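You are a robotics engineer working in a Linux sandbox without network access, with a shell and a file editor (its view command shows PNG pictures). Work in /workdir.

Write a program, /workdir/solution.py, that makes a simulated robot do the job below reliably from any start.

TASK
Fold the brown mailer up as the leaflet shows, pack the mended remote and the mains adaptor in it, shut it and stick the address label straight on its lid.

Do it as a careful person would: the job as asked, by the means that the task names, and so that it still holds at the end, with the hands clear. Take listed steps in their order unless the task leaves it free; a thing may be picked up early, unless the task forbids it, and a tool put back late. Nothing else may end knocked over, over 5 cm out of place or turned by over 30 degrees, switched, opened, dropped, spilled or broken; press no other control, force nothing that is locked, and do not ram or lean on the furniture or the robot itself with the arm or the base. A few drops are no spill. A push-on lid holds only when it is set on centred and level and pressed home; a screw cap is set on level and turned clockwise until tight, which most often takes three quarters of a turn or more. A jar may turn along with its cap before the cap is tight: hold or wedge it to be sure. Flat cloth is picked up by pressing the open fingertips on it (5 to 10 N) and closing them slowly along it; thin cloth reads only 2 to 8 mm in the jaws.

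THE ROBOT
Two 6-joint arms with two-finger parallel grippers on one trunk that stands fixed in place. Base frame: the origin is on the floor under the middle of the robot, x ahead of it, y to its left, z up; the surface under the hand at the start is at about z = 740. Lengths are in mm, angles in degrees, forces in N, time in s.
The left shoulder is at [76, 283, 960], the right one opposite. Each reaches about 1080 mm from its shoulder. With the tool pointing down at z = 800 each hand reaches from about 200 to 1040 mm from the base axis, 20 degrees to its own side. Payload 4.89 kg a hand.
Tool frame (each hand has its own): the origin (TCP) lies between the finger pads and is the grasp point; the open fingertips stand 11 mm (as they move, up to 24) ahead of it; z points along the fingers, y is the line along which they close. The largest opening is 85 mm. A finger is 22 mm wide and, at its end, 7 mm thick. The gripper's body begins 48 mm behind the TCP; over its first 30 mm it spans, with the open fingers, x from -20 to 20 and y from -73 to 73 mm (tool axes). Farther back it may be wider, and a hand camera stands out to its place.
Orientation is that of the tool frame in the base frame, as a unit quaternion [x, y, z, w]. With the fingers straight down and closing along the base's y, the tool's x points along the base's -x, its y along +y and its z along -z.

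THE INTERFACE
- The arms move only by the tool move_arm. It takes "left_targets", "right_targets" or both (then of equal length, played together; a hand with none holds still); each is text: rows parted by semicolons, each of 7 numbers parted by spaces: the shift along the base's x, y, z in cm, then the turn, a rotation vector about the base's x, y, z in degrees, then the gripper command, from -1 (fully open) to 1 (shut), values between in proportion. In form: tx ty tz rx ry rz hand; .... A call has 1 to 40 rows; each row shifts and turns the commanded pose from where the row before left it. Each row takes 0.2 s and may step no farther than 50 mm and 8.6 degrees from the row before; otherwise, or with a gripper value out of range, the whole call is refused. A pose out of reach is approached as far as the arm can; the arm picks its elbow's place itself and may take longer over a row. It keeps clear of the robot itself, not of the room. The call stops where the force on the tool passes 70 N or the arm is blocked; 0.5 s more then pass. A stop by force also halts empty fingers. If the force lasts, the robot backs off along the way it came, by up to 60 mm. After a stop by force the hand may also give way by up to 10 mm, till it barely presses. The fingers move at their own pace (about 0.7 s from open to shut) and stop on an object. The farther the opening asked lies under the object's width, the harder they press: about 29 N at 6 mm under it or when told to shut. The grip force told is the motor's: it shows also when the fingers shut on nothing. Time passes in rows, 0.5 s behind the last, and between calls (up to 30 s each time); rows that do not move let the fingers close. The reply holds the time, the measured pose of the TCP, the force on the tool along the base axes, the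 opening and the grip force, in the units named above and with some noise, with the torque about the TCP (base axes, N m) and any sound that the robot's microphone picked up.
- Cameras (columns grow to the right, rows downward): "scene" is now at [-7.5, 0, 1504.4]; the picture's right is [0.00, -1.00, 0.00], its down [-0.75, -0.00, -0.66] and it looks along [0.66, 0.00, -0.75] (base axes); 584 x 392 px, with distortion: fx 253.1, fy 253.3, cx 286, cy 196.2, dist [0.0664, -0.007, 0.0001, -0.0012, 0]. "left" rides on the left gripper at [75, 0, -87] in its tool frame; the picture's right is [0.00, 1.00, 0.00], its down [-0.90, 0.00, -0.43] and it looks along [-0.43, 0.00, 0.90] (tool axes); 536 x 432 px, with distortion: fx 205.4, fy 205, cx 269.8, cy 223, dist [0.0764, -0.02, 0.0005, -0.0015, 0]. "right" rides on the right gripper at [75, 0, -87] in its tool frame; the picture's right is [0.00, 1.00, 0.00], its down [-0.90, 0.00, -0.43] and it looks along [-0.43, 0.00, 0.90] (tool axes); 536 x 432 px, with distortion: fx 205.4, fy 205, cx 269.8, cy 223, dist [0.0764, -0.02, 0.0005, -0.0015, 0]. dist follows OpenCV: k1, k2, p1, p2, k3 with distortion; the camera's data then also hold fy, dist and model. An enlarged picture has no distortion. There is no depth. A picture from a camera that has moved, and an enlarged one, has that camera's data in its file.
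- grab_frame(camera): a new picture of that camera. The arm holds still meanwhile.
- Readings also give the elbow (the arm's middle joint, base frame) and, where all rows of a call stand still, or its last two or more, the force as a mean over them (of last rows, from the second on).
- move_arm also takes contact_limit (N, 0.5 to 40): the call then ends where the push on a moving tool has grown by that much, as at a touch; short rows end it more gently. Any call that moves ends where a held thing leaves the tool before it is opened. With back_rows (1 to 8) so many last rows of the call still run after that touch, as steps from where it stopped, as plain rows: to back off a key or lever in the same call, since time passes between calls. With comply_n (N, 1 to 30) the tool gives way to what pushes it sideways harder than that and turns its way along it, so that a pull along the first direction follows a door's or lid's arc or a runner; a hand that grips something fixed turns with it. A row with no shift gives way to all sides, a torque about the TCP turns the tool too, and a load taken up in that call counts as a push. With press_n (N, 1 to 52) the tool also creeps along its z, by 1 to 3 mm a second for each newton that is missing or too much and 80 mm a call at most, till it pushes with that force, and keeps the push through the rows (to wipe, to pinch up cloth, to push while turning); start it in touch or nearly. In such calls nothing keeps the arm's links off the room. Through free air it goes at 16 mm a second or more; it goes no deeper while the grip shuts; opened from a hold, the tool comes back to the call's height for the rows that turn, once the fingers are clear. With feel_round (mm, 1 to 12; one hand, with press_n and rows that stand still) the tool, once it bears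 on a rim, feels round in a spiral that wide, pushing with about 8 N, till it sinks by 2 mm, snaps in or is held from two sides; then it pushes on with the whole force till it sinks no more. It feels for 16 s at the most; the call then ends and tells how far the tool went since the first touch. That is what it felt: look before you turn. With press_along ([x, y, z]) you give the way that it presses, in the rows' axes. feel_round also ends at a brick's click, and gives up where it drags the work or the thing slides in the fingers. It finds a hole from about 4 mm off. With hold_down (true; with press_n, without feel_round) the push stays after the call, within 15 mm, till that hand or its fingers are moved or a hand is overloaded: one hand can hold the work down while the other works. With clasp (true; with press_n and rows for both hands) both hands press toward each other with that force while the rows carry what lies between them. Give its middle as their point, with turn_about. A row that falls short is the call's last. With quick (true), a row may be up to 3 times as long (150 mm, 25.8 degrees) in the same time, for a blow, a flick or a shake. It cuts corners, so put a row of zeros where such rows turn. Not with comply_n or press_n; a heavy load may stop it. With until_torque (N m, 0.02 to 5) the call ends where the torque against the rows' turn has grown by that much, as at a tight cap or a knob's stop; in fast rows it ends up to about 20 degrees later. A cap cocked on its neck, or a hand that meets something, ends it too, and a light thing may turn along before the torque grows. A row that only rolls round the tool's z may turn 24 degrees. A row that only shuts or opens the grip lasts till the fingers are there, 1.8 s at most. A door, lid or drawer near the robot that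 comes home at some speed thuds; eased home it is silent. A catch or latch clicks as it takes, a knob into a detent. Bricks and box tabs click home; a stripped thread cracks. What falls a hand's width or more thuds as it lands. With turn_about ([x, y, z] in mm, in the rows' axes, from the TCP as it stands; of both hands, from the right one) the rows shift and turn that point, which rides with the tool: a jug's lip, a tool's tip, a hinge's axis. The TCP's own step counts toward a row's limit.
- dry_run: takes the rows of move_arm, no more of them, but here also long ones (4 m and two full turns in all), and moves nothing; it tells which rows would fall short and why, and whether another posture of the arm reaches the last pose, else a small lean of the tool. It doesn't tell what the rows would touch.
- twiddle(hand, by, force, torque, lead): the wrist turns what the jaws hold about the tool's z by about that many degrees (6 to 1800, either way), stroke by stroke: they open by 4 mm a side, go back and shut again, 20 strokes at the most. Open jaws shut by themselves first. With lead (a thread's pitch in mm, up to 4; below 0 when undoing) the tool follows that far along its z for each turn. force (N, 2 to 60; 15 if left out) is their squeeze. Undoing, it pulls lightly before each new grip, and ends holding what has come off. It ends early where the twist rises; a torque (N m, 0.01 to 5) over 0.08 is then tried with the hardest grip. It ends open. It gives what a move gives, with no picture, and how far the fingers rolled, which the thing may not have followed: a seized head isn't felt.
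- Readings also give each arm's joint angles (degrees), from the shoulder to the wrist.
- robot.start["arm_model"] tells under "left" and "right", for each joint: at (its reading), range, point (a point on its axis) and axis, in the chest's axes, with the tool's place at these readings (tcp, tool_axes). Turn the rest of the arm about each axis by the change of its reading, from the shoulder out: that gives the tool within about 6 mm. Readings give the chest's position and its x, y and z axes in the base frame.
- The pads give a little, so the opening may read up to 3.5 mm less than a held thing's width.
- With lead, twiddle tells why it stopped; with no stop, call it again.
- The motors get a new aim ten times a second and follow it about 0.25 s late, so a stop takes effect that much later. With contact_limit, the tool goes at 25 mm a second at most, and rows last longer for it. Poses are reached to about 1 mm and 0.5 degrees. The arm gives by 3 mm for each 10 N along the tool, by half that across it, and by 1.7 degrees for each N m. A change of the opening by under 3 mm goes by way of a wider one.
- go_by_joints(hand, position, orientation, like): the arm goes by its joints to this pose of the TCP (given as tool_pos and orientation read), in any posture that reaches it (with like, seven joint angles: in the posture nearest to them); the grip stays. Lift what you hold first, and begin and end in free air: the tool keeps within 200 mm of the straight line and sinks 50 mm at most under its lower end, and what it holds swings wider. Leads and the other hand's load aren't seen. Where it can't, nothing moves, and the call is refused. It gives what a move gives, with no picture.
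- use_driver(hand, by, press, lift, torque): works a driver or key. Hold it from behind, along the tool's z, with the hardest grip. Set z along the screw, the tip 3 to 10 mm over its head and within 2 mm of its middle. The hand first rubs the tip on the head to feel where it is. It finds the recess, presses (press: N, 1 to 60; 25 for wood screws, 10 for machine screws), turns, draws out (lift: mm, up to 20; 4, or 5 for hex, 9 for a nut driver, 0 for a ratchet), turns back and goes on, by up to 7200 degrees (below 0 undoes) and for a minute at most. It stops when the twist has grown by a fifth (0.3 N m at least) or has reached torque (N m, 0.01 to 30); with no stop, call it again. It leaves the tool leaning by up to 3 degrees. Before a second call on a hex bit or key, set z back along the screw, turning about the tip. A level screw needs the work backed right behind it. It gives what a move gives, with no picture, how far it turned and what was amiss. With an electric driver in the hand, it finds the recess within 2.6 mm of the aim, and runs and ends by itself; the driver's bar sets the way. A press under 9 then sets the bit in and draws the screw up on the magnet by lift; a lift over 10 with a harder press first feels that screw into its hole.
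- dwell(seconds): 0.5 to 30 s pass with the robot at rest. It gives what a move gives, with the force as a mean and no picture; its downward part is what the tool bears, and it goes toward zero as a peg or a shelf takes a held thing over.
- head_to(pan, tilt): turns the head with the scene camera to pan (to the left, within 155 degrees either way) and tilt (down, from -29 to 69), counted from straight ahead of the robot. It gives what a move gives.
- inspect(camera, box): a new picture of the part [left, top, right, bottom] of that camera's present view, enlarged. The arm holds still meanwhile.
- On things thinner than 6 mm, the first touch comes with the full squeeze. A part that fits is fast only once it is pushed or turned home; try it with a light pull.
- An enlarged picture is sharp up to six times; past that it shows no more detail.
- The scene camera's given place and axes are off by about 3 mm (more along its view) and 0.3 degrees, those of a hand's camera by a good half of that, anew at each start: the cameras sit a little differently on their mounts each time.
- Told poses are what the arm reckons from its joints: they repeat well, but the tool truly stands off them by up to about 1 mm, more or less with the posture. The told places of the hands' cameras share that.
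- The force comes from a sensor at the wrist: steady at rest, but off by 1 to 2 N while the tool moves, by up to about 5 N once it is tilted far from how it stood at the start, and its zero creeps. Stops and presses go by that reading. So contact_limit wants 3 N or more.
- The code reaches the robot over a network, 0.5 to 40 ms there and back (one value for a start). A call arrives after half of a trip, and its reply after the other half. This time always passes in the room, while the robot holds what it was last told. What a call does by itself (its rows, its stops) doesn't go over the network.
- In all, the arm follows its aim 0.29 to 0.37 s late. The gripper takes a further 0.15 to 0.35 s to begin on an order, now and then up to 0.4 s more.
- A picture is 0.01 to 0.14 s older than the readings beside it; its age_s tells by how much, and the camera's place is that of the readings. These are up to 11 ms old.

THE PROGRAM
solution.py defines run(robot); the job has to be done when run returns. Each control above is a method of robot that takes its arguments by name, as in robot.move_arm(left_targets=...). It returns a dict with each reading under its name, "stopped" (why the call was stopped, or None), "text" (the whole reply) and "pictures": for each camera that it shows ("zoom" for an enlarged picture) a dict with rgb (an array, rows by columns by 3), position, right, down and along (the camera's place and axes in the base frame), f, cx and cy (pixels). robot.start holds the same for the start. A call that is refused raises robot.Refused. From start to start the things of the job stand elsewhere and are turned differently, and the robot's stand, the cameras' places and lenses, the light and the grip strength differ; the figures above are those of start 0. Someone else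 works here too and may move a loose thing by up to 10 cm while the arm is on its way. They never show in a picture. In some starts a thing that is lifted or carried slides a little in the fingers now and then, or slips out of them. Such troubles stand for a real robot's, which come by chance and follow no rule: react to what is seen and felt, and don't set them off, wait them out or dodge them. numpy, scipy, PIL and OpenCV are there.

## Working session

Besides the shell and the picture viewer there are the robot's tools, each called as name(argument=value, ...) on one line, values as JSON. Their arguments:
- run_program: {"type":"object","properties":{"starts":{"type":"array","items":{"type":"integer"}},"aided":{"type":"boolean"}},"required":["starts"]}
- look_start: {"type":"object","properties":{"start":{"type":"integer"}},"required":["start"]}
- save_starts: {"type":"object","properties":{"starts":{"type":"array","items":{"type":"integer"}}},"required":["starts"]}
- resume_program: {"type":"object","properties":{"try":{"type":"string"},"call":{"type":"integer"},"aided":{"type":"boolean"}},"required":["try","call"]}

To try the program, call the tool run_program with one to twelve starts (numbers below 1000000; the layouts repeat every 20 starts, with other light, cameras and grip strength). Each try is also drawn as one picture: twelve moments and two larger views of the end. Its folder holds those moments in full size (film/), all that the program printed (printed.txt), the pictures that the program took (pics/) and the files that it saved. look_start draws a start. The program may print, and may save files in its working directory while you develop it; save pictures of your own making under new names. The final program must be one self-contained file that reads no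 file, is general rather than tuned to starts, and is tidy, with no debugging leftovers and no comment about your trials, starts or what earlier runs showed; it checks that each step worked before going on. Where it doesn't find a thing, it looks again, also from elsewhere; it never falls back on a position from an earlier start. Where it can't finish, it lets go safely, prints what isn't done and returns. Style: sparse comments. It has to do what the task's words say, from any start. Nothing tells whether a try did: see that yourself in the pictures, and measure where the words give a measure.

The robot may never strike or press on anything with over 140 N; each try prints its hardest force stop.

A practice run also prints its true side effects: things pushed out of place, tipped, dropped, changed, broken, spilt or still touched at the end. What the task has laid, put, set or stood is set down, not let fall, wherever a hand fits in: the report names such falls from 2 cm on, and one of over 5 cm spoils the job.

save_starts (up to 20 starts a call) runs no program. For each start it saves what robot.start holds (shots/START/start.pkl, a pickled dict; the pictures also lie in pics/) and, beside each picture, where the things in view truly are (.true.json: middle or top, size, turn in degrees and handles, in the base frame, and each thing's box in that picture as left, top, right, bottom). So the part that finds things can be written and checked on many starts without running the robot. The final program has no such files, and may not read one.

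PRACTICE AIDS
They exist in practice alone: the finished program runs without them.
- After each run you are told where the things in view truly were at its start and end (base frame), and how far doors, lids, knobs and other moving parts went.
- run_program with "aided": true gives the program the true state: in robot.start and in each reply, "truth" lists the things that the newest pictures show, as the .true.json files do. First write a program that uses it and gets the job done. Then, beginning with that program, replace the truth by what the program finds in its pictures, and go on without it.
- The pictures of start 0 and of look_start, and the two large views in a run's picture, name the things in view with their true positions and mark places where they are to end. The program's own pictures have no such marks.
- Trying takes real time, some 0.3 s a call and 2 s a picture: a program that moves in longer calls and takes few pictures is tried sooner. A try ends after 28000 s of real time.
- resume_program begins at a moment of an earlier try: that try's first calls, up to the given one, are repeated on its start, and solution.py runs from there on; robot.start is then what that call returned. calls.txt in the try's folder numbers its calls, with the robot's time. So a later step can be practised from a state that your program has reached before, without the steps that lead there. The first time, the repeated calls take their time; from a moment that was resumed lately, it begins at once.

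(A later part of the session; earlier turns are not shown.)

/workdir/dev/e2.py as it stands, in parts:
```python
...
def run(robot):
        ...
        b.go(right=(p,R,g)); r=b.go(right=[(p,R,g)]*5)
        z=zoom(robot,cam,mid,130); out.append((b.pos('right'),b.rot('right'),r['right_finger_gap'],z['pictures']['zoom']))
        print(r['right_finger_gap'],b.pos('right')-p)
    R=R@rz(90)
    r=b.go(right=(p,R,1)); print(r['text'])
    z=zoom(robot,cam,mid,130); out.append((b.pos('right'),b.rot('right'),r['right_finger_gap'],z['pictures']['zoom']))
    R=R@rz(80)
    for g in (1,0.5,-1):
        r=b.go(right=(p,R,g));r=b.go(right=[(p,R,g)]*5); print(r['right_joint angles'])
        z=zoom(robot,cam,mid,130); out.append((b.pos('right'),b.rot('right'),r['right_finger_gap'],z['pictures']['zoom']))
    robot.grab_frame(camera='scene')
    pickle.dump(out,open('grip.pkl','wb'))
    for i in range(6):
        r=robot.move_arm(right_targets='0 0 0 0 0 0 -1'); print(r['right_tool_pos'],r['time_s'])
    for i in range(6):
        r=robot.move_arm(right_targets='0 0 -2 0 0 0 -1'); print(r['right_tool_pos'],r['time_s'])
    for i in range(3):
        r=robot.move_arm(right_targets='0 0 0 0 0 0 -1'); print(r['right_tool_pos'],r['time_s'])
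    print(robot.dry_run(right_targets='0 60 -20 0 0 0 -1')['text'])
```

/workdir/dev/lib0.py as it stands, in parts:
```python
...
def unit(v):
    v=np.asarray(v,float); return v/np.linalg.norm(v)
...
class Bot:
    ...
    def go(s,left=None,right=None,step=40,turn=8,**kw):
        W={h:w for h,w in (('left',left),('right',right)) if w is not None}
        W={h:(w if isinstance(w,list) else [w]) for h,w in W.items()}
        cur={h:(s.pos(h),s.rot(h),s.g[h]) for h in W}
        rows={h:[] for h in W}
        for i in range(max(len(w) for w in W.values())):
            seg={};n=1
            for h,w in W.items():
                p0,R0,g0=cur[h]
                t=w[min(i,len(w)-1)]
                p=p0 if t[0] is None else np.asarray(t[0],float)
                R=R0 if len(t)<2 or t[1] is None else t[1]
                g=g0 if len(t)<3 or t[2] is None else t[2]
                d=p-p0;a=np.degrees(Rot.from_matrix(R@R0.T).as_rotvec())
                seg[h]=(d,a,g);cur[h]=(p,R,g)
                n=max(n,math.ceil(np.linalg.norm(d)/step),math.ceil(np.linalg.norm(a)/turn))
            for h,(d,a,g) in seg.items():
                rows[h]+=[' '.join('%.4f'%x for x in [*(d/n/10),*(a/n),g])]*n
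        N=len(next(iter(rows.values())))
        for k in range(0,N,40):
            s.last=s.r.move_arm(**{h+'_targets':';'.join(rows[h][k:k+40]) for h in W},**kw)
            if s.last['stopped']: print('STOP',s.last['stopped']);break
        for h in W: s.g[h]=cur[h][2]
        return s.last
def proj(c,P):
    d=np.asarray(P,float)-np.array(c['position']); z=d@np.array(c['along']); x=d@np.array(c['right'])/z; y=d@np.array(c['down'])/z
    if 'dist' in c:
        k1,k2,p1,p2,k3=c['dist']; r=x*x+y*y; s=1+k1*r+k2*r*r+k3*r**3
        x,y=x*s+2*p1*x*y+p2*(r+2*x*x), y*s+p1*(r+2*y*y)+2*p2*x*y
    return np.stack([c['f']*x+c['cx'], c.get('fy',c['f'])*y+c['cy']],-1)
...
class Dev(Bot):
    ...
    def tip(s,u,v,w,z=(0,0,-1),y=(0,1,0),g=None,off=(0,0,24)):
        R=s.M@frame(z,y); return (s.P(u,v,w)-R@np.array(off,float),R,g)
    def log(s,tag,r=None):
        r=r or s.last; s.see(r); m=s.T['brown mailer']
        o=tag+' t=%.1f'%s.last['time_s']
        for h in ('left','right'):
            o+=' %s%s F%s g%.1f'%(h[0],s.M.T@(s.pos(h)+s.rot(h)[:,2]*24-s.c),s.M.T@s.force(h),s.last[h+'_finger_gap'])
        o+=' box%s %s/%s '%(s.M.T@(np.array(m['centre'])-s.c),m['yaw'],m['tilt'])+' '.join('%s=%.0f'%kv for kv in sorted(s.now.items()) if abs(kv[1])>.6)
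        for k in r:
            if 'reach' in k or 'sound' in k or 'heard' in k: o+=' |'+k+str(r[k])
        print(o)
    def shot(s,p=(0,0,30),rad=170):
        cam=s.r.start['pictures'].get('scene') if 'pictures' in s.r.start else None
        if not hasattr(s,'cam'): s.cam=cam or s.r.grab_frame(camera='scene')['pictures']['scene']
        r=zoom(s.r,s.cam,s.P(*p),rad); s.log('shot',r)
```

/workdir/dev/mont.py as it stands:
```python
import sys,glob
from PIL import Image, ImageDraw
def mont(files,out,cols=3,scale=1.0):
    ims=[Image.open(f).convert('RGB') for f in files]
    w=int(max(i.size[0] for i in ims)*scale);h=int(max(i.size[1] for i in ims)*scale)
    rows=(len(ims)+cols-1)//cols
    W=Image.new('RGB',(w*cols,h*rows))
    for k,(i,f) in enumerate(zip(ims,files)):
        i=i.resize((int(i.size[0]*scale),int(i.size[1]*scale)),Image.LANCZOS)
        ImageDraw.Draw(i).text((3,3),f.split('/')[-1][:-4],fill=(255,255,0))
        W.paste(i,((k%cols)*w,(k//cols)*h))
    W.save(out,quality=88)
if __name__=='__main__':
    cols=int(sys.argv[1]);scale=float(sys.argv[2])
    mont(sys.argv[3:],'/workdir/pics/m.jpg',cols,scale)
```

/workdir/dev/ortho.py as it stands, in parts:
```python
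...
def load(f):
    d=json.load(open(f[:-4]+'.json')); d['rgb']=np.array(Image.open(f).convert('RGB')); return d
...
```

View /workdir/pics/m.jpg

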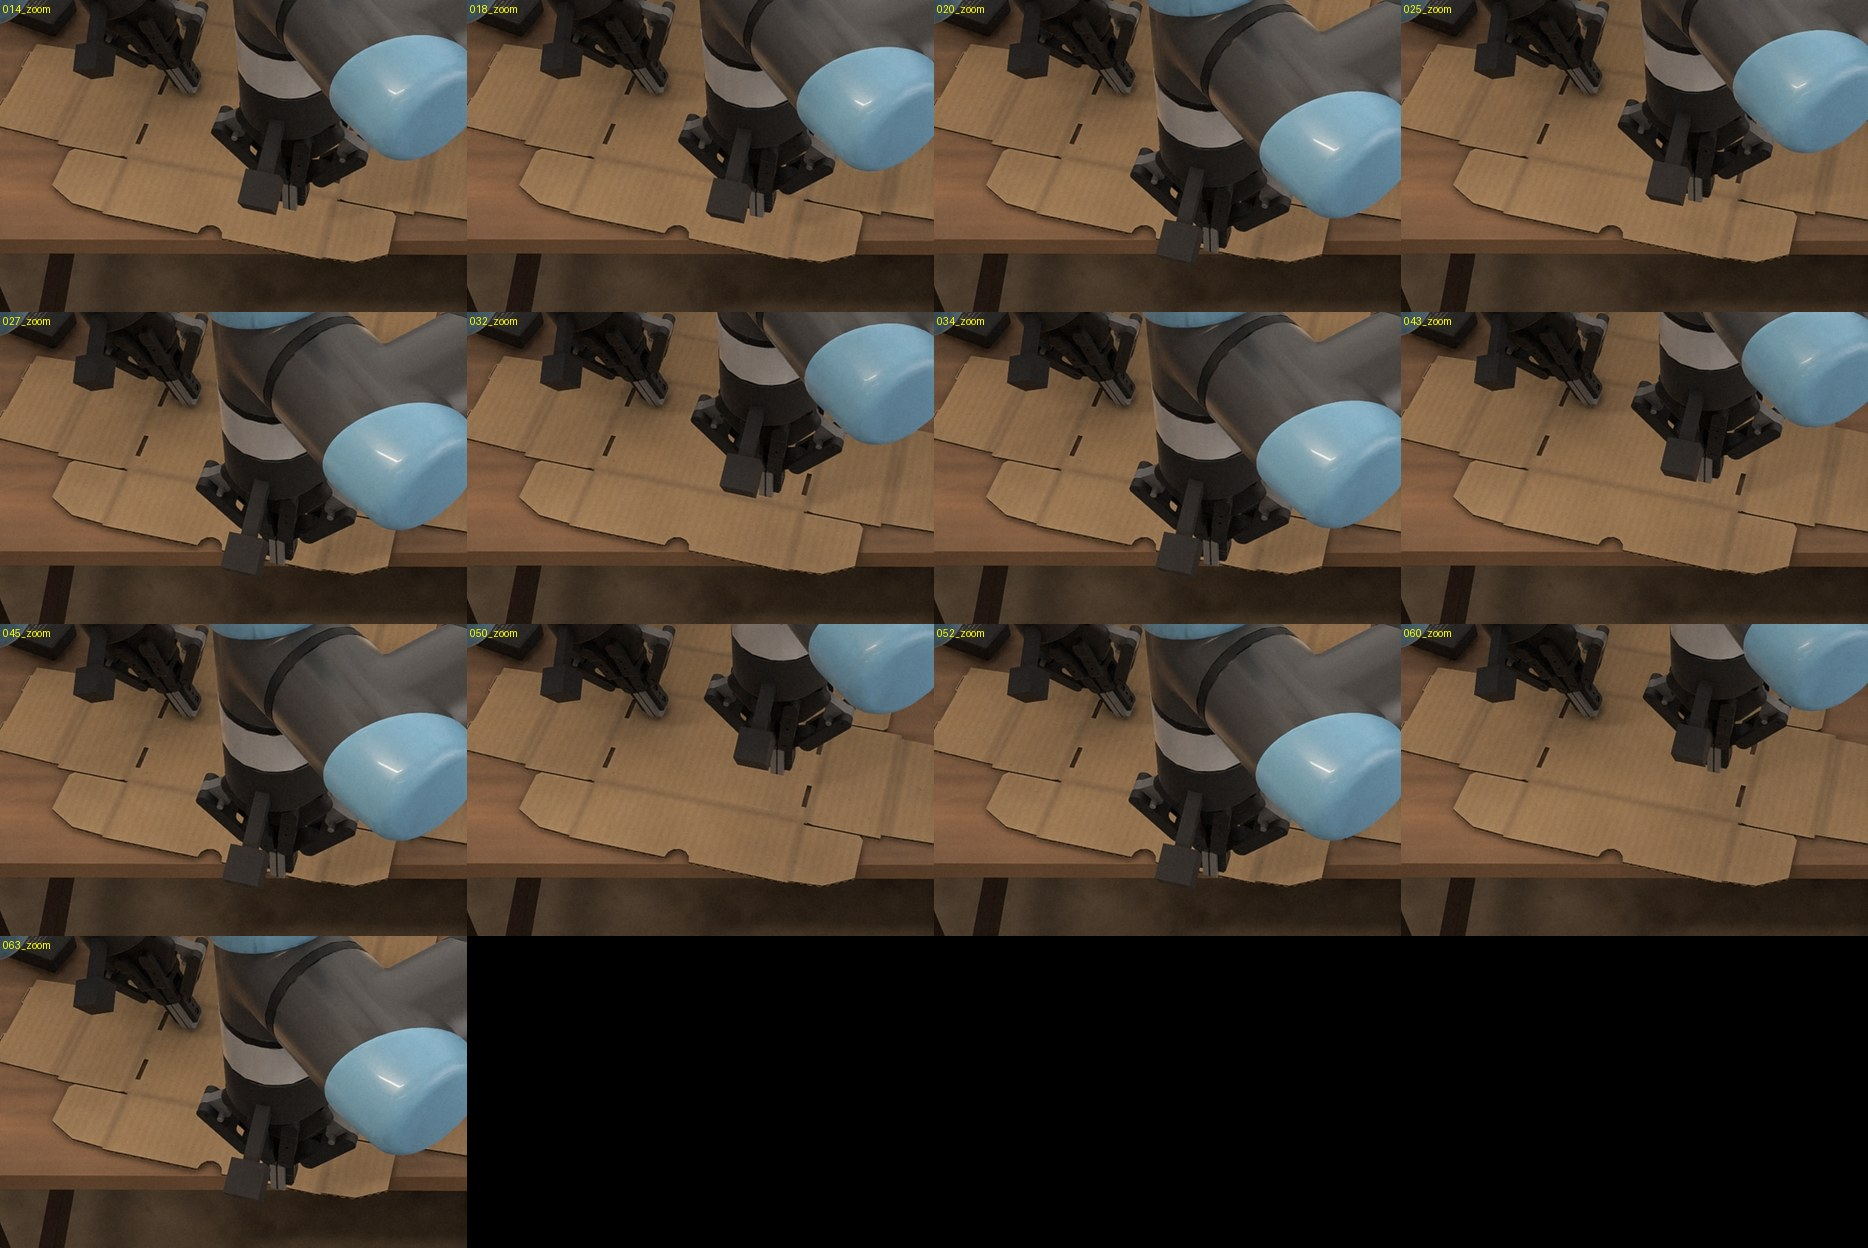

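```bash
cd /workdir; sed -i "s/^        print(o)$/        open('log.txt','a').write(o+'\\\\n')/; s/print('STOP',s.last\['stopped'\]);break/open('log.txt','a').write('STOP '+s.last['stopped'][:110]+'\\\\n');break/" dev/lib0.py; cat > dev/e4.py <<'EOF'
def run(robot):
    b=Dev(robot)
    zl=unit([.55,0,-1]);Y=(-1,0,0);U=50;zr=unit([-.45,0,-1])
    b.go(left=b.tip(U,45,60,zl,Y,1),right=b.tip(U,-150,60,zr,Y,1))
    b.go(left=b.tip(U,45,12,zl,Y,1),right=b.tip(U,-150,-1,zr,Y,1)); b.log('above')
    r=robot.move_arm(left_targets=';'.join(['0 0 0 0 0 0 1']*8),press_n=28,press_along=[0,0,-1],hold_down=True); b.last=r; b.log('hold')
    b.go(right=b.tip(U,-131,-1,zr,Y,1),step=3); b.log('edge')
    for a in (5,10,20,30,40,50,60):
        rr=65-4
        b.go(right=b.tip(U,-59-rr*np.cos(np.radians(a))-11,-1+rr*np.sin(np.radians(a)),zr,Y,1),step=5); b.log('arc%d'%a)
    b.shot((0,-60,30),140)
    if b.now.get('fW',50)<10: return
    for A in (60,75,90,110,130):
        w=45 if A<140 else 30
        v=-59-(65*np.cos(np.radians(A)) if A<90 else w/np.tan(np.radians(A)))-12.5
        b.go(right=b.tip(U,v,w,zr,Y,1),step=10); b.log('push%d'%A)
        b.last=robot.dwell(seconds=1);b.log('dwell')
        b.go(right=[b.tip(U,-140,45,zr,Y,1)],step=10); b.log('free')
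        if A in(90,130):
            b.shot((0,-60,30),140)
            b.last=robot.dwell(seconds=10);b.log('dwell10')
        b.go(right=[b.tip(U,-140,10,zr,Y,1)],step=10)
EOF
cat dev/lib0.py dev/e4.py > solution.py
cat > dev/l.sh <<'EOF'
#!/bin/bash
# usage: l.sh [cols scale]
cd /workdir; d=$(ls -d runs/* | tail -1); echo $d; cat $d/log.txt 2>/dev/null | sed 's/  */ /g; s/\[ /[/g; s/ \]/]/g'; 
if [ -n "$1" ]; then python3 dev/mont.py $1 $2 $(ls $d/pics/*.png | grep -v /000_); fi; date
EOF
chmod +x dev/l.sh
```

```text
(no output)
```

run_program(starts=[0], aided=true)

```text
start 0: the program ran to its end; ended at 72 s after 36 calls; force stops 0; side effects: px mailer is still touched; picture: runs/007_start0/film.png
truly, at the start (base frame, mm): brown mailer middle [606.0, 53.0, 741.0], turned -104.0 degrees; mended remote middle [622.0, 327.0, 748.0], turned -84.0 degrees; brown mailer inside top [610.0, 52.0, 743.0], turned -104.0 degrees; mains adaptor middle [760.0, 282.0, 751.0], turned -24.0 degrees; address label middle [665.0, -315.0, 815.0], turned -101.0 degrees; brown mailer right inner wall middle [556.0, -146.0, 741.0], turned to 0.0 degrees (shut 90.0, open 0.0); brown mailer right wall top middle [565.0, -111.0, 741.0], turned to 0.0 degrees (shut 90.0, open 0.0); brown mailer right outer wall middle [573.0, -77.0, 741.0], turned to -0.0 degrees (shut 90.0, open 0.0); brown mailer right back ear middle [663.0, -89.0, 741.0], turned to 0.0 degrees (shut 90.0, open 0.0); label feeder middle [701.0, -322.0, 777.0], turned -101.0 degrees; brown mailer right front ear middle [488.0, -45.0, 741.0], turned to -0.0 degrees (shut 90.0, open 0.0); brown mailer right lid wing middle [755.0, -101.0, 741.0], turned to 0.0 degrees (shut 90.0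, open 0.0); brown mailer left front ear middle [548.0, 195.0, 741.0], turned to -0.0 degrees (shut 90.0, open 0.0); brown mailer left inner wall middle [655.0, 252.0, 741.0], turned to 0.0 degrees (shut 90.0, open 0.0); brown mailer back wall middle [695.0, 31.0, 741.0], turned to -0.0 degrees (shut 90.0, open 0.0); brown mailer left wall top middle [647.0, 217.0, 741.0], turned to 0.0 degrees (shut 90.0, open 0.0)
truly, at the end (base frame, mm): brown mailer middle [609.0, 52.0, 741.0], turned -104.0 degrees; mended remote middle [622.0, 327.0, 748.0], turned -84.0 degrees; brown mailer inside top [613.0, 51.0, 743.0], turned -104.0 degrees; mains adaptor middle [760.0, 282.0, 751.0], turned -24.0 degrees; address label middle [665.0, -315.0, 815.0], turned -101.0 degrees; brown mailer back wall middle [698.0, 30.0, 742.0], turned to 0.1 degrees (shut 90.0, open 0.0); brown mailer front wall middle [541.0, 69.0, 772.0], turned to 68.8 degrees (shut 90.0, open 0.0); brown mailer right front ear middle [511.0, -51.0, 771.0], turned to 0.0 degrees (shut 90.0, open 0.0); brown mailer right back ear middle [667.0, -90.0, 742.0], turned to 0.1 degrees (shut 90.0, open 0.0); brown mailer right outer wall middle [577.0, -77.0, 742.0], turned to 0.4 degrees (shut 90.0, open 0.0); brown mailer right wall top middle [569.0, -112.0, 742.0], turned to -0.0 degrees (shut 90.0, open 0.0); brown mailer lid middle [786.0, 9.0, 742.0], turned to -0.1 degrees (shut 90.0, open 0.0); brown mailer right lid wing middle [759.0, -102.0, 742.0], turned to 0.0 degrees (shut 90.0, open 0.0); brown mailer left back ear middle [727.0, 151.0, 742.0], turned to 0.0 degrees (shut 90.0, open 0.0); brown mailer right inner wall middle [560.0, -146.0, 742.0], turned to -0.0 degrees (shut 90.0, open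 0.0); brown mailer left outer wall middle [641.0, 182.0, 742.0], turned to 0.0 degrees (shut 90.0, open 0.0)
truly, parts that move: brown mailer right inner wall turns from 90 (shut) to 0 (open) degrees: 0 at the start, 0 to 0 on the way, -0 at the end; brown mailer right wall top turns from 90 (shut) to 0 (open) degrees: 0 at the start, 0 to 0 on the way, -0 at the end; brown mailer right outer wall turns from 90 (shut) to 0 (open) degrees: -0 at the start, -0 to 0.4 on the way, 0.4 at the end; brown mailer right back ear turns from 90 (shut) to 0 (open) degrees: 0 at the start, 0 to 0.1 on the way, 0.1 at the end; brown mailer right front ear turns from 90 (shut) to 0 (open) degrees: -0 at the start, -0 to -0 on the way, 0 at the end; brown mailer right lid wing turns from 90 (shut) to 0 (open) degrees: 0 at the start, 0 to 0 on the way, 0 at the end; brown mailer left front ear turns from 90 (shut) to 0 (open) degrees: -0 at the start, -0 to -0 on the way, -0 at the end; brown mailer left inner wall turns from 90 (shut) to 0 (open) degrees: 0 at the start, 0 to 0 on the way, 0 at the end
```

```bash
/workdir/dev/l.sh 3 0.8
```

```text
runs/007_start0
above t=4.0 l[49.7 45.7 12.6] F[-0.8 0. 0.1] g0.0 r[50.7 -150.2 -1.6] F[1.2 -1.5 -0.1] g0.0 box[0. 0. 1.] -104.0/0 
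hold t=6.2 l[49.6 46. 3.] F[-1.4 -8.5 29.6] g0.0 r[50.9 -150.5 -1.2] F[0.8 -1.3 0.1] g0.0 box[0. 0. 1.] -104.0/0 
edge t=8.2 l[49.2 47. 3.] F[-1.8 -2.8 26.6] g0.0 r[49.7 -133.6 -1.2] F[2. -10.4 0.2] g0.0 box[-0.2 1. 1.] -104.0/0 
arc5 t=9.2 l[49. 47.8 2.9] F[-1.1 -0.3 27.8] g0.0 r[50.2 -132.5 3.5] F[0.9 -12.2 -0.9] g0.0 box[0.5 2.2 1.] -104.0/0 fW=4
arc10 t=10.2 l[49. 48.6 3.] F[-0.2 2.5 26.8] g0.0 r[50.4 -131.1 9.3] F[2.1 -14.9 -1.1] g0.0 box[0.2 3.2 2.] -104.0/0 fW=9
arc20 t=11.4 l[48.9 49.4 3.] F[-0.5 4.7 26.6] g0.0 r[49.7 -127.9 20.1] F[3. -14.8 -0.9] g0.0 box[0.2 3.2 2.] -104.0/0 fW=19
arc30 t=12.5 l[48.8 49.5 3.] F[-0.6 4.7 26.7] g0.0 r[49.8 -123.6 29.8] F[2.1 -16.5 3.] g0.0 box[0.2 3.2 1.] -104.0/0 fW=29
arc40 t=13.7 l[48.8 49.6 3.] F[-0.6 4.8 26.3] g0.0 r[49.4 -114.2 39.8] F[2.5 -11.3 3.4] g0.0 box[0. 4.1 1.] -104.0/0 fW=44
arc50 t=14.7 l[48.8 49.6 3.] F[-0.6 4.3 27.] g0.0 r[49.9 -108. 45.3] F[-0.9 -8.6 2.] g0.0 box[0. 4.1 1.] -104.0/0 fW=51
arc60 t=15.9 l[48.8 49.6 3.] F[-0.3 4.2 27.] g0.0 r[50.4 -99.8 50.6] F[0.9 -5.7 -0.9] g0.0 box[0. 4.1 1.] -104.0/0 fW=60
shot t=15.9 l[48.8 49.6 3.] F[-0.3 4.2 27.] g0.0 r[50.4 -99.8 50.6] F[0.9 -5.7 -0.9] g0.0 box[0. 4.1 1.] -104.0/0 fW=60
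push60 t=16.7 l[48.9 49.6 3.] F[-0.5 4.4 27.3] g0.0 r[50.2 -103.2 46.6] F[2.5 -5.6 1.9] g0.0 box[0. 4.1 1.] -104.0/0 fW=56
dwell t=18.2 l[48.8 49.6 3.] F[-0.1 4. 27.2] g0.0 r[50.2 -103.2 46.6] F[2.4 -5.8 2.] g0.0 box[0. 4.1 1.] -104.0/0 fW=56
free t=19.6 l[48.8 49.6 3.] F[-0.1 4.2 26.9] g0.0 r[49.9 -138.4 43.6] F[1.8 -1. 0.] g0.0 box[0. 4.1 1.] -104.0/0 fW=28
push75 t=22.9 l[48.8 49.6 2.9] F[-1. 2.8 29.] g0.0 r[49.5 -89.4 44.5] F[1.2 -5.2 -2.3] g0.0 box[0. 4.1 2.] -104.0/0 fW=70
dwell t=24.4 l[48.8 49.6 2.9] F[-0.9 2.7 28.9] g0.0 r[49.4 -89.2 44.7] F[1.7 -4.6 -1.8] g0.0 box[0. 4.1 2.] -104.0/0 fW=70
free t=26.2 l[48.8 49.5 2.9] F[-1. 2.7 29.1] g0.0 r[50.4 -139.1 45.4] F[2.1 -1.1 -0.3] g0.0 box[0. 4.1 1.] -104.0/0 fW=35
push90 t=29.8 l[48.8 49.5 3.] F[-1. 2.8 27.4] g0.0 r[50. -72.1 44.2] F[1.2 -4.7 -2.] g0.0 box[0.2 3.2 2.] -104.0/0 fW=86
dwell t=31.3 l[48.8 49.5 3.] F[-0.9 3. 27.5] g0.0 r[50.1 -72. 44.2] F[1.1 -4.7 -2.] g0.0 box[0.2 3.2 2.] -104.0/0 fW=86
free t=33.3 l[48.9 49.4 3.] F[-0.9 3.2 27.6] g0.0 r[49.8 -139.4 46.] F[1.5 -1.3 0.1] g0.0 box[0.2 3.2 1.] -104.0/0 fW=44
shot t=33.3 l[48.9 49.4 3.] F[-0.9 3.2 27.6] g0.0 r[49.8 -139.4 46.] F[1.5 -1.3 0.1] g0.0 box[0.2 3.2 1.] -104.0/0 fW=44
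dwell10 t=43.8 l[48.9 49.4 3.] F[-1. 2.9 27.8] g0.0 r[49.7 -139.5 45.9] F[0.8 -1.3 -0.3] g0.0 box[0.2 3.2 1.] -104.0/0 fW=44
push110 t=47.8 l[48.9 49.3 3.] F[-1.3 2.7 28.4] g0.0 r[50.6 -55.7 45.6] F[1.5 -6.5 -1.4] g0.0 box[0.2 3.2 2.] -104.0/0 fW=106
dwell t=49.3 l[48.9 49.3 3.] F[-1.5 3.1 28.3] g0.0 r[50.8 -55.1 45.3] F[2.7 -6.2 -0.7] g0.0 box[0.2 3.2 1.] -104.0/0 fW=106
free t=51.6 l[48.9 49.3 2.9] F[-1.3 3.2 27.8] g0.0 r[49.4 -139.2 46.3] F[1.7 -1.4 0.] g0.0 box[0.2 3.2 1.] -104.0/0 fW=56
push130 t=56.0 l[48.9 49.3 3.] F[-1.3 2.6 27.7] g0.0 r[50.6 -34. 45.8] F[1.1 -5.2 0.1] g0.0 box[0.2 3.2 1.] -104.0/0 fW=128
dwell t=57.5 l[48.9 49.3 3.] F[-1. 2.7 27.7] g0.0 r[50.6 -33.5 45.6] F[1. -5. 0.7] g0.0 box[0.2 3.2 1.] -104.0/0 fW=129
free t=60.3 l[48.9 49.2 2.9] F[-1.7 2.2 27.8] g0.0 r[49.8 -140. 44.7] F[0.6 -1.5 -0.3] g0.0 box[0.2 3.2 1.] -104.0/0 fW=69
shot t=60.3 l[48.9 49.2 2.9] F[-1.7 2.2 27.8] g0.0 r[49.8 -140. 44.7] F[0.6 -1.5 -0.3] g0.0 box[0.2 3.2 1.] -104.0/0 fW=69
dwell10 t=70.8 l[48.9 49.2 2.9] F[-1.6 1.7 28.] g0.0 r[49.8 -139.9 44.6] F[1.2 -1.1 -0.1] g0.0 box[0.2 3.2 1.] -104.0/0 fW=69
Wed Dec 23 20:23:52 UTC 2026
```

```bash
cd /workdir; cat > dev/e5.py <<'EOF'
def run(robot):
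    b=Dev(robot)
    zl=unit([.55,0,-1]);Y=(-1,0,0);U=50;zr=unit([-.45,0,-1])
    b.log('start')
    b.g['left']=1
    for A in (150,165,175,180):
        pts=[]
        for a in list(range(90,A,10))+[A]:
            t=np.radians(a);r=50
            pts.append(b.tip(U,-59-r*np.cos(t)-2*np.sin(t)-11,1.5+r*np.sin(t)-1.5*np.cos(t)+(2 if a>170 else 0),zr,Y,1))
        b.go(right=pts,step=10); b.log('push%d'%A)
        b.last=robot.dwell(seconds=1);b.log('dwell')
        if A==180:b.shot((0,-30,30),140)
        b.go(right=pts[::-1]+[b.tip(U,-110,50,zr,Y,1)],step=10); b.log('free')
        if b.now.get('fW',50)>92: break
    b.shot((0,-30,30),140)
EOF
cat dev/lib0.py dev/e5.py > solution.py; tail -3 runs/007_start0/calls.txt
```

```text
34 60.3 s inspect
35 70.8 s dwell
36 72.2 s move_arm
```

resume_program(try="007_start0", call=36, aided=true)

```text
start 0: the program ran to its end; ended at 96 s after 11 calls; force stops 0; side effects: px mailer is still touched; picture: runs/008_start0/film.png
truly, at the start (base frame, mm): brown mailer middle [606.0, 53.0, 741.0], turned -104.0 degrees; mended remote middle [622.0, 327.0, 748.0], turned -84.0 degrees; brown mailer inside top [610.0, 52.0, 743.0], turned -104.0 degrees; mains adaptor middle [760.0, 282.0, 751.0], turned -24.0 degrees; address label middle [665.0, -315.0, 815.0], turned -101.0 degrees; brown mailer right inner wall middle [556.0, -146.0, 741.0], turned to 0.0 degrees (shut 90.0, open 0.0); brown mailer right wall top middle [565.0, -111.0, 741.0], turned to 0.0 degrees (shut 90.0, open 0.0); brown mailer right outer wall middle [573.0, -77.0, 741.0], turned to -0.0 degrees (shut 90.0, open 0.0); brown mailer right back ear middle [663.0, -89.0, 741.0], turned to 0.0 degrees (shut 90.0,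 open 0.0); label feeder middle [701.0, -322.0, 777.0], turned -101.0 degrees; brown mailer right front ear middle [488.0, -45.0, 741.0], turned to -0.0 degrees (shut 90.0, open 0.0); brown mailer right lid wing middle [755.0, -101.0, 741.0], turned to 0.0 degrees (shut 90.0, open 0.0); brown mailer left front ear middle [548.0, 195.0, 741.0], turned to -0.0 degrees (shut 90.0, open 0.0); brown mailer left inner wall middle [655.0, 252.0, 741.0], turned to 0.0 degrees (shut 90.0, open 0.0); brown mailer back wall middle [695.0, 31.0, 741.0], turned to -0.0 degrees (shut 90.0, open 0.0); brown mailer left wall top middle [647.0, 217.0, 741.0], turned to 0.0 degrees (shut 90.0, open 0.0)
truly, at the end (base frame, mm): brown mailer middle [610.0, 52.0, 741.0], turned -104.0 degrees; mended remote middle [622.0, 327.0, 748.0], turned -84.0 degrees; brown mailer inside top [614.0, 51.0, 743.0], turned -104.0 degrees; mains adaptor middle [760.0, 282.0, 751.0], turned -24.0 degrees; address label middle [665.0, -315.0, 815.0], turned -101.0 degrees; brown mailer back wall middle [699.0, 30.0, 742.0], turned to 0.1 degrees (shut 90.0, open 0.0); brown mailer right front ear middle [511.0, -47.0, 773.0], turned to -32.9 degrees (shut 90.0, open 0.0); brown mailer front wall middle [554.0, 66.0, 774.0], turned to 93.2 degrees (shut 90.0, open 0.0); brown mailer right back ear middle [667.0, -90.0, 742.0], turned to 0.1 degrees (shut 90.0, open 0.0); brown mailer right outer wall middle [578.0, -77.0, 742.0], turned to 0.3 degrees (shut 90.0, open 0.0); brown mailer right wall top middle [569.0, -112.0, 742.0], turned to -0.0 degrees (shut 90.0, open 0.0); brown mailer lid middle [786.0, 9.0, 742.0], turned to -0.1 degrees (shut 90.0, open 0.0); brown mailer right lid wing middle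 [759.0, -102.0, 742.0], turned to 0.0 degrees (shut 90.0, open 0.0); brown mailer left back ear middle [727.0, 151.0, 742.0], turned to 0.0 degrees (shut 90.0, open 0.0); brown mailer right inner wall middle [560.0, -146.0, 742.0], turned to -0.0 degrees (shut 90.0, open 0.0); brown mailer left outer wall middle [642.0, 182.0, 742.0], turned to 0.0 degrees (shut 90.0, open 0.0)
truly, parts that move: brown mailer right inner wall turns from 90 (shut) to 0 (open) degrees: 0 at the start, 0 to 0 on the way, -0 at the end; brown mailer right wall top turns from 90 (shut) to 0 (open) degrees: 0 at the start, 0 to 0 on the way, -0 at the end; brown mailer right outer wall turns from 90 (shut) to 0 (open) degrees: -0 at the start, -0 to 0.4 on the way, 0.3 at the end; brown mailer right back ear turns from 90 (shut) to 0 (open) degrees: 0 at the start, 0 to 0.1 on the way, 0.1 at the end; brown mailer right front ear turns from 90 (shut) to 0 (open) degrees: -0 at the start, -61.6 to -0 on the way, -32.9 at the end; brown mailer right lid wing turns from 90 (shut) to 0 (open) degrees: 0 at the start, 0 to 0 on the way, 0 at the end; brown mailer left front ear turns from 90 (shut) to 0 (open) degrees: -0 at the start, -69.8 to -0 on the way, -69.8 at the end; brown mailer left inner wall turns from 90 (shut) to 0 (open) degrees: 0 at the start, 0 to 0 on the way, 0 at the end
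```

```bash
/workdir/dev/l.sh 3 0.8
```

```text
runs/008_start0
start t=72.2 l[49. 45.9 3.] F[-1. 1.2 28.1] g0.0 r[49.9 -143.8 9.2] F[1.6 -1. 0.4] g0.0 box[0. 0. 1.] -104.0/0 fW=69
push150 t=75.8 l[49. 45.9 3.1] F[-1. 3.6 26.] g0.0 r[49.9 -30.3 32.5] F[4.9 -13.2 11.1] g0.0 box[0. 0. 1.] -104.0/0 RfE=-16 fW=144
dwell t=77.3 l[49. 45.9 3.1] F[-1.5 3. 26.8] g0.0 r[49.8 -29.2 31.] F[4. -10.7 7.7] g0.0 box[0. 0. 1.] -104.0/0 RfE=-26 fW=146
free t=80.1 l[49. 45.9 3.] F[-1.6 2.6 27.2] g0.0 r[49.8 -108. 47.2] F[1.1 -0.8 0.4] g0.0 box[0. 0. 1.] -104.0/0 RfE=-9 fW=80
push165 t=83.1 l[49. 46. 3.1] F[-2.1 4.9 28.3] g0.0 r[50.2 -26.2 24.6] F[5.6 -16.7 21.] g0.0 box[0. 0. 1.] -104.0/0 LfE=-49 RfE=-49 fW=154
dwell t=84.6 l[49. 45.9 3.] F[-2. 4.9 28.1] g0.0 r[50.2 -24.3 21.7] F[4.3 -13.6 16.3] g0.0 box[0. 0. 1.] -104.0/0 LfE=-67 RfE=-62 fW=158
free t=87.8 l[49. 45.9 3.] F[-1.1 4.3 28.8] g0.0 r[50.2 -107.6 44.3] F[1.6 -1.7 -0.4] g0.0 box[0. 0. 1.] -104.0/0 RfE=-31 fW=89
push175 t=90.9 l[49. 46. 3.1] F[-1.4 5.6 27.3] g0.0 r[49.8 -24.1 20.9] F[4.8 -18. 28.8] g0.0 box[-0.2 1. 1.] -104.0/0 LfE=-70 RfE=-61 fW=159
dwell t=92.5 l[49. 46. 3.1] F[-1.8 5.8 27.3] g0.0 r[49.8 -24. 20.9] F[4.9 -17.2 29.6] g0.0 box[-0.2 1. 1.] -104.0/0 LfE=-70 RfE=-61 fW=159
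free t=96.0 l[49. 46.1 3.] F[-1.1 2.9 28.7] g0.0 r[49.7 -106.1 37.8] F[0.8 -1.3 -0.5] g0.0 box[-0.2 1. 1.] -104.0/0 RfE=-33 fW=93
shot t=96.0 l[49. 46.1 3.] F[-1.1 2.9 28.7] g0.0 r[49.7 -106.1 37.8] F[0.8 -1.3 -0.5] g0.0 box[-0.2 1. 1.] -104.0/0 RfE=-33 fW=93
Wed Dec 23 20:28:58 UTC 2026
```

View /workdir/runs/008_start0/film.png

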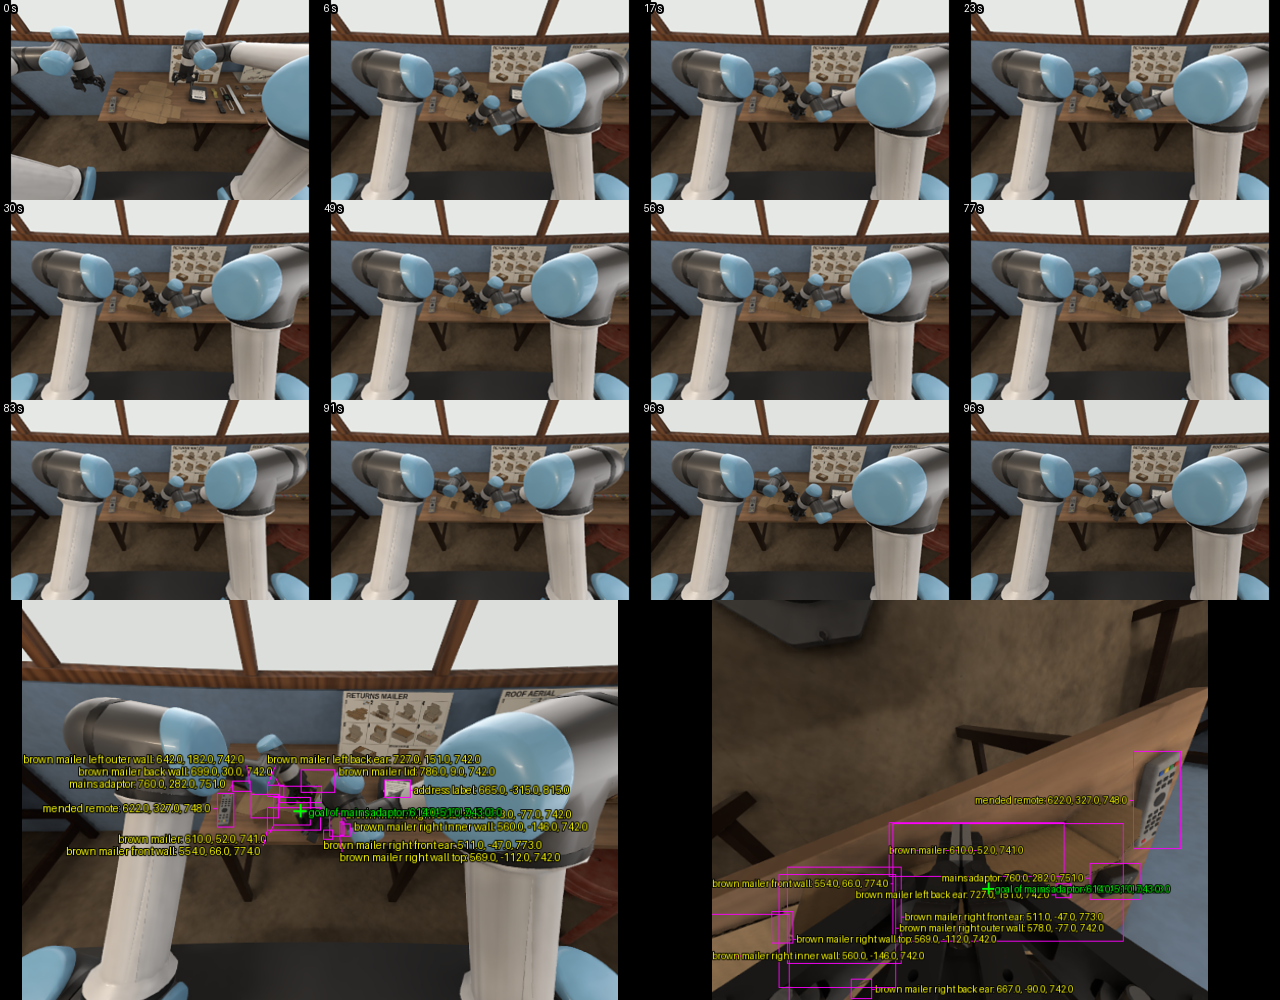

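```bash
cd /workdir; cat > dev/lay.py <<'EOF'
import sys,pickle;sys.path.insert(0,'dev')
from lib0 import *
from PIL import Image
S=0.3
x,y=np.meshgrid(np.arange(1300,0,-1/S),np.arange(700,-900,-1/S),indexing='ij')
P=np.stack([x,y,0*x+741],-1)
ims=[]
for s in range(20):
    st=pickle.load(open(f'shots/{s}/start.pkl','rb'));c=st['pictures']['scene']
    q=proj(c,P); im=cv2.remap(c['rgb'],q[...,0].astype('f4'),q[...,1].astype('f4'),cv2.INTER_CUBIC)
    im=np.clip(im*(110/np.median(c['rgb'].max(2))),0,255).astype('u1')
    px=lambda a,b:(int((700-b)*S),int((1300-a)*S))
    for yy in (420,-420):
        cv2.circle(im,px(60,yy),5,(255,0,0),-1);cv2.circle(im,px(60,yy),int(880*S),(255,0,0),1)
    for k in range(0,1300,200): cv2.circle(im,px(k,0),2,(0,255,0),-1)
    cv2.putText(im,'%d pan %s'%(s,st['head pan, tilt']),(5,15),0,.5,(255,255,0))
    ims.append(im); print(s,st['left_tool_pos'],st['right_tool_pos'],st['left_joint angles'][-1],st['right_joint angles'][-1],c['position'],c['f'],st['pictures']['left']['f'],c['rgb'].shape[:2],st['pictures']['left']['rgb'].shape[:2])
Image.fromarray(np.vstack([np.hstack(ims[i*4:i*4+4]) for i in range(5)])).save('pics/m.jpg',quality=88)
EOF
python3 dev/lay.py
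```

```text
0 [505.0, 338.1, 1013.7] [588.6, -163.8, 984.1] -6.8 12.7 [  -7.5    0.  1504.4] 253.1 205.4 (392, 584) (432, 536)
1 [511.5, 421.8, 1030.9] [556.6, -67.2, 1063.8] -17.4 22.6 [ -10.8   14.2 1501.5] 251.3 205.4 (392, 584) (432, 536)
2 [602.2, 301.1, 1059.4] [691.7, -247.2, 1020.5] -1.5 3.4 [ -10.6   -2.3 1499.9] 248.6 205.4 (392, 584) (432, 536)
3 [560.4, -24.9, 1062.8] [402.9, -502.1, 984.9] 30.1 -35.8 [ -29.3  -41.5 1493.5] 224.4 205.4 (392, 584) (432, 536)
4 [614.2, 287.2, 1064.3] [667.7, -234.8, 1068.9] -0.2 4.8 [  -7.8    4.3 1504.2] 228.5 205.4 (392, 584) (432, 536)
5 [523.3, 351.2, 994.7] [548.5, -118.8, 1002.8] -8.1 18.2 [ -11.3    7.5 1499.4] 289.6 205.4 (392, 584) (432, 536)
6 [689.1, 367.8, 1062.5] [591.8, -279.6, 985.8] -7.5 0.9 [  -9.8    1.8 1501. ] 216.1 205.4 (392, 584) (432, 536)
7 [644.7, 327.6, 1018.5] [547.9, -117.4, 978.0] -4.1 18.3 [ -15.4    4.7 1494. ] 287.1 205.4 (392, 584) (432, 536)
8 [668.3, 206.1, 1021.3] [635.7, -233.3, 1067.3] 7.4 5.2 [ -11.1   -6.7 1499.6] 265.8 205.4 (392, 584) (432, 536)
9 [555.0, -77.4, 1027.1] [465.5, -649.9, 1050.6] 34.1 -46.3 [ -33.5  -46.7 1493.4] 259.7 205.4 (392, 584) (432, 536)
10 [518.3, 213.9, 1076.5] [530.3, -180.7, 997.9] 8.8 12.3 [ -12.7    5.3 1497.4] 246.8 205.4 (392, 584) (432, 536)
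11 [678.0, 313.8, 1062.7] [702.7, -290.8, 987.2] -2.5 -0.5 [  -8.2    6.7 1503.8] 266.9 205.4 (392, 584) (432, 536)
12 [559.6, -34.9, 1056.9] [413.9, -484.6, 1061.8] 30.9 -32.2 [ -28.7  -41.1 1493.7] 219.4 205.4 (392, 584) (432, 536)
13 [560.5, -15.5, 1035.4] [445.3, -558.6, 981.6] 29.5 -38.9 [ -28.1  -51.6 1502.9] 239.2 205.4 (392, 584) (432, 536)
14 [545.8, 322.6, 1051.0] [574.3, -194.4, 1013.9] -4.3 9.9 [ -11.4    5.  1499.1] 283.2 205.4 (392, 584) (432, 536)
15 [605.4, 119.4, 995.7] [622.2, -406.9, 981.3] 16.5 -12.4 [ -10.5   -1.6 1500. ] 283.5 205.4 (392, 584) (432, 536)
16 [524.4, 322.2, 1055.2] [543.5, -137.9, 1017.9] -4.4 16.4 [ -11.6   10.7 1499.5] 283.5 205.4 (392, 584) (432, 536)
17 [658.6, 358.9, 1046.5] [543.8, -136.6, 978.6] -7.1 16.6 [  -7.4    4.7 1504.7] 273.4 205.4 (392, 584) (432, 536)
18 [544.6, 371.1, 1059.0] [543.4, -137.7, 1050.4] -10.2 16.4 [ -10.8   -1.6 1499.7] 211.0 205.4 (392, 584) (432, 536)
19 [676.9, 314.7, 990.7] [608.1, -278.5, 998.8] -2.7 0.9 [ -11.7   11.2 1499.6] 287.0 205.4 (392, 584) (432, 536)
```

View /workdir/pics/m.jpg

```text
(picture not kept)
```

```bash
cd /workdir
cat > dev/e5.py <<'EOF'
def run(robot):
    b=Dev(robot)
    zl=unit([.55,0,-1]);Y=(-1,0,0);U=50;zr=unit([-.45,0,-1])
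    b.g['left']=1
    def arc(A,a0=90):
        pts=[]
        for a in list(range(a0,A,10))+[A]:
            t=np.radians(a);r=50
            pts.append(b.tip(U,-59-r*np.cos(t)-2*np.sin(t)-11,1.5+r*np.sin(t)-1.5*np.cos(t),zr,Y,1))
        return pts
    out=[b.tip(U,-120,40,zr,Y,1)]
    pts=arc(130)
    b.go(right=pts,step=15); b.log('push')
    robot.dwell(seconds=30);b.last=robot.dwell(seconds=30);b.log('dwell')
    b.go(right=pts[::-1]+out,step=15); b.log('free')
    b.go(right=(pts+pts[::-1]+out)*3,step=15); b.log('cycled')
    pts=arc(165)
    b.go(right=pts,step=15); b.log('push')
    b.go(right=pts[::-1]+out,step=15); b.log('free')
    b.go(left=[b.tip(50,45,15,zl,Y,1),b.tip(-30,20,12,zl,Y,1)])
    b.last=robot.move_arm(left_targets=';'.join(['0 0 0 0 0 0 1']*8),press_n=20,press_along=[0,0,-1],hold_down=True); b.log('hold')
    Z=(0,0,-1)
    b.go(right=[b.tip(U,-110,80,Z,Y,1),b.tip(U,-30,80,Z,Y,1),b.tip(U,-30,40,Z,Y,1),b.tip(U,-75,40,Z,Y,1)],step=20); b.log('back')
    b.go(right=[b.tip(U,-30,40,Z,Y,1)],step=20); b.log('free')
    b.go(right=[b.tip(U,-30,80,Z,Y,1),b.tip(125,-115,80,Z,Y,1),b.tip(125,-115,30,Z,Y,1)],step=20)
    for A in (60,100,140,170):
        pts=[b.tip(97+42*np.cos(t),-59+42*np.sin(t),30,Z,Y,1) for t in np.radians(np.arange(-60,A-15,10))]
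        b.go(right=pts[-5:] if A>60 else pts,step=20); b.log('ear%d'%A)
    b.shot((60,-30,30),140)
    b.go(right=pts[::-1][:12],step=20); b.log('free')
    b.go(right=[b.tip(200,-50,130,Z,Y,1)]);b.shot((60,-30,30),140)
EOF
cat dev/lib0.py dev/e5.py > solution.py
```

```text
(no output)
```

resume_program(try="007_start0", call=36, aided=true)

```text
start 0: the program ran to its end; ended at 179 s after 22 calls; force stops 0; side effects: px mailer is still touched; picture: runs/009_start0/film.png
truly, at the start (base frame, mm): brown mailer middle [606.0, 53.0, 741.0], turned -104.0 degrees; mended remote middle [622.0, 327.0, 748.0], turned -84.0 degrees; brown mailer inside top [610.0, 52.0, 743.0], turned -104.0 degrees; mains adaptor middle [760.0, 282.0, 751.0], turned -24.0 degrees; address label middle [665.0, -315.0, 815.0], turned -101.0 degrees; brown mailer right inner wall middle [556.0, -146.0, 741.0], turned to 0.0 degrees (shut 90.0, open 0.0); brown mailer right wall top middle [565.0, -111.0, 741.0], turned to 0.0 degrees (shut 90.0, open 0.0); brown mailer right outer wall middle [573.0, -77.0, 741.0], turned to -0.0 degrees (shut 90.0, open 0.0); brown mailer right back ear middle [663.0, -89.0, 741.0], turned to 0.0 degrees (shut 90.0, open 0.0); label feeder middle [701.0, -322.0, 777.0], turned -101.0 degrees; brown mailer right front ear middle [488.0, -45.0, 741.0], turned to -0.0 degrees (shut 90.0, open 0.0); brown mailer right lid wing middle [755.0, -101.0, 741.0], turned to 0.0 degrees (shut 90.0, open 0.0); brown mailer left front ear middle [548.0, 195.0, 741.0], turned to -0.0 degrees (shut 90.0, open 0.0); brown mailer left inner wall middle [655.0, 252.0, 741.0], turned to 0.0 degrees (shut 90.0, open 0.0); brown mailer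 back wall middle [695.0, 31.0, 741.0], turned to -0.0 degrees (shut 90.0, open 0.0); brown mailer left wall top middle [647.0, 217.0, 741.0], turned to 0.0 degrees (shut 90.0, open 0.0)
truly, at the end (base frame, mm): brown mailer middle [605.0, 96.0, 741.0], turned -105.0 degrees; mended remote middle [622.0, 358.0, 748.0], turned -92.0 degrees; brown mailer inside top [609.0, 95.0, 743.0], turned -105.0 degrees; mains adaptor middle [760.0, 282.0, 751.0], turned -24.0 degrees; address label middle [665.0, -315.0, 815.0], turned -101.0 degrees; brown mailer back wall middle [694.0, 72.0, 742.0], turned to 0.0 degrees (shut 90.0, open 0.0); brown mailer front wall middle [542.0, 112.0, 773.0], turned to 79.7 degrees (shut 90.0, open 0.0); brown mailer right back ear middle [661.0, -47.0, 742.0], turned to 0.1 degrees (shut 90.0, open 0.0); brown mailer right outer wall middle [571.0, -34.0, 742.0], turned to 0.1 degrees (shut 90.0, open 0.0); brown mailer left back ear middle [724.0, 192.0, 742.0], turned to 0.0 degrees (shut 90.0, open 0.0); brown mailer left outer wall middle [639.0, 225.0, 742.0], turned to 0.1 degrees (shut 90.0, open 0.0); brown mailer lid middle [780.0, 49.0, 742.0], turned to -0.0 degrees (shut 90.0, open 0.0); brown mailer right inner wall middle [553.0, -102.0, 742.0], turned to -0.0 degrees (shut 90.0, open 0.0); brown mailer right front ear middle [500.0, -1.0, 770.0], turned to -28.2 degrees (shut 90.0, open 0.0); brown mailer left front ear middle [560.0, 231.0, 770.0], turned to -31.2 degrees (shut 90.0, open 0.0); brown mailer right wall top middle [562.0, -68.0, 742.0], turned to 0.0 degrees (shut 90.0, open 0.0)
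truly, parts that move: brown mailer right inner wall turns from 90 (shut) to 0 (open) degrees: 0 at the start, 0 to 0 on the way, -0 at the end; brown mailer right wall top turns from 90 (shut) to 0 (open) degrees: 0 at the start, 0 to 0 on the way, 0 at the end; brown mailer right outer wall turns from 90 (shut) to 0 (open) degrees: -0 at the start, -0 to 0.4 on the way, 0.1 at the end; brown mailer right back ear turns from 90 (shut) to 0 (open) degrees: 0 at the start, 0 to 0.1 on the way, 0.1 at the end; brown mailer right front ear turns from 90 (shut) to 0 (open) degrees: -0 at the start, -39.3 to -0 on the way, -28.2 at the end; brown mailer right lid wing turns from 90 (shut) to 0 (open) degrees: 0 at the start, 0 to 0 on the way, 0 at the end; brown mailer left front ear turns from 90 (shut) to 0 (open) degrees: -0 at the start, -39.3 to -0 on the way, -31.2 at the end; brown mailer left inner wall turns from 90 (shut) to 0 (open) degrees: 0 at the start, 0 to 0 on the way, 0 at the end
```

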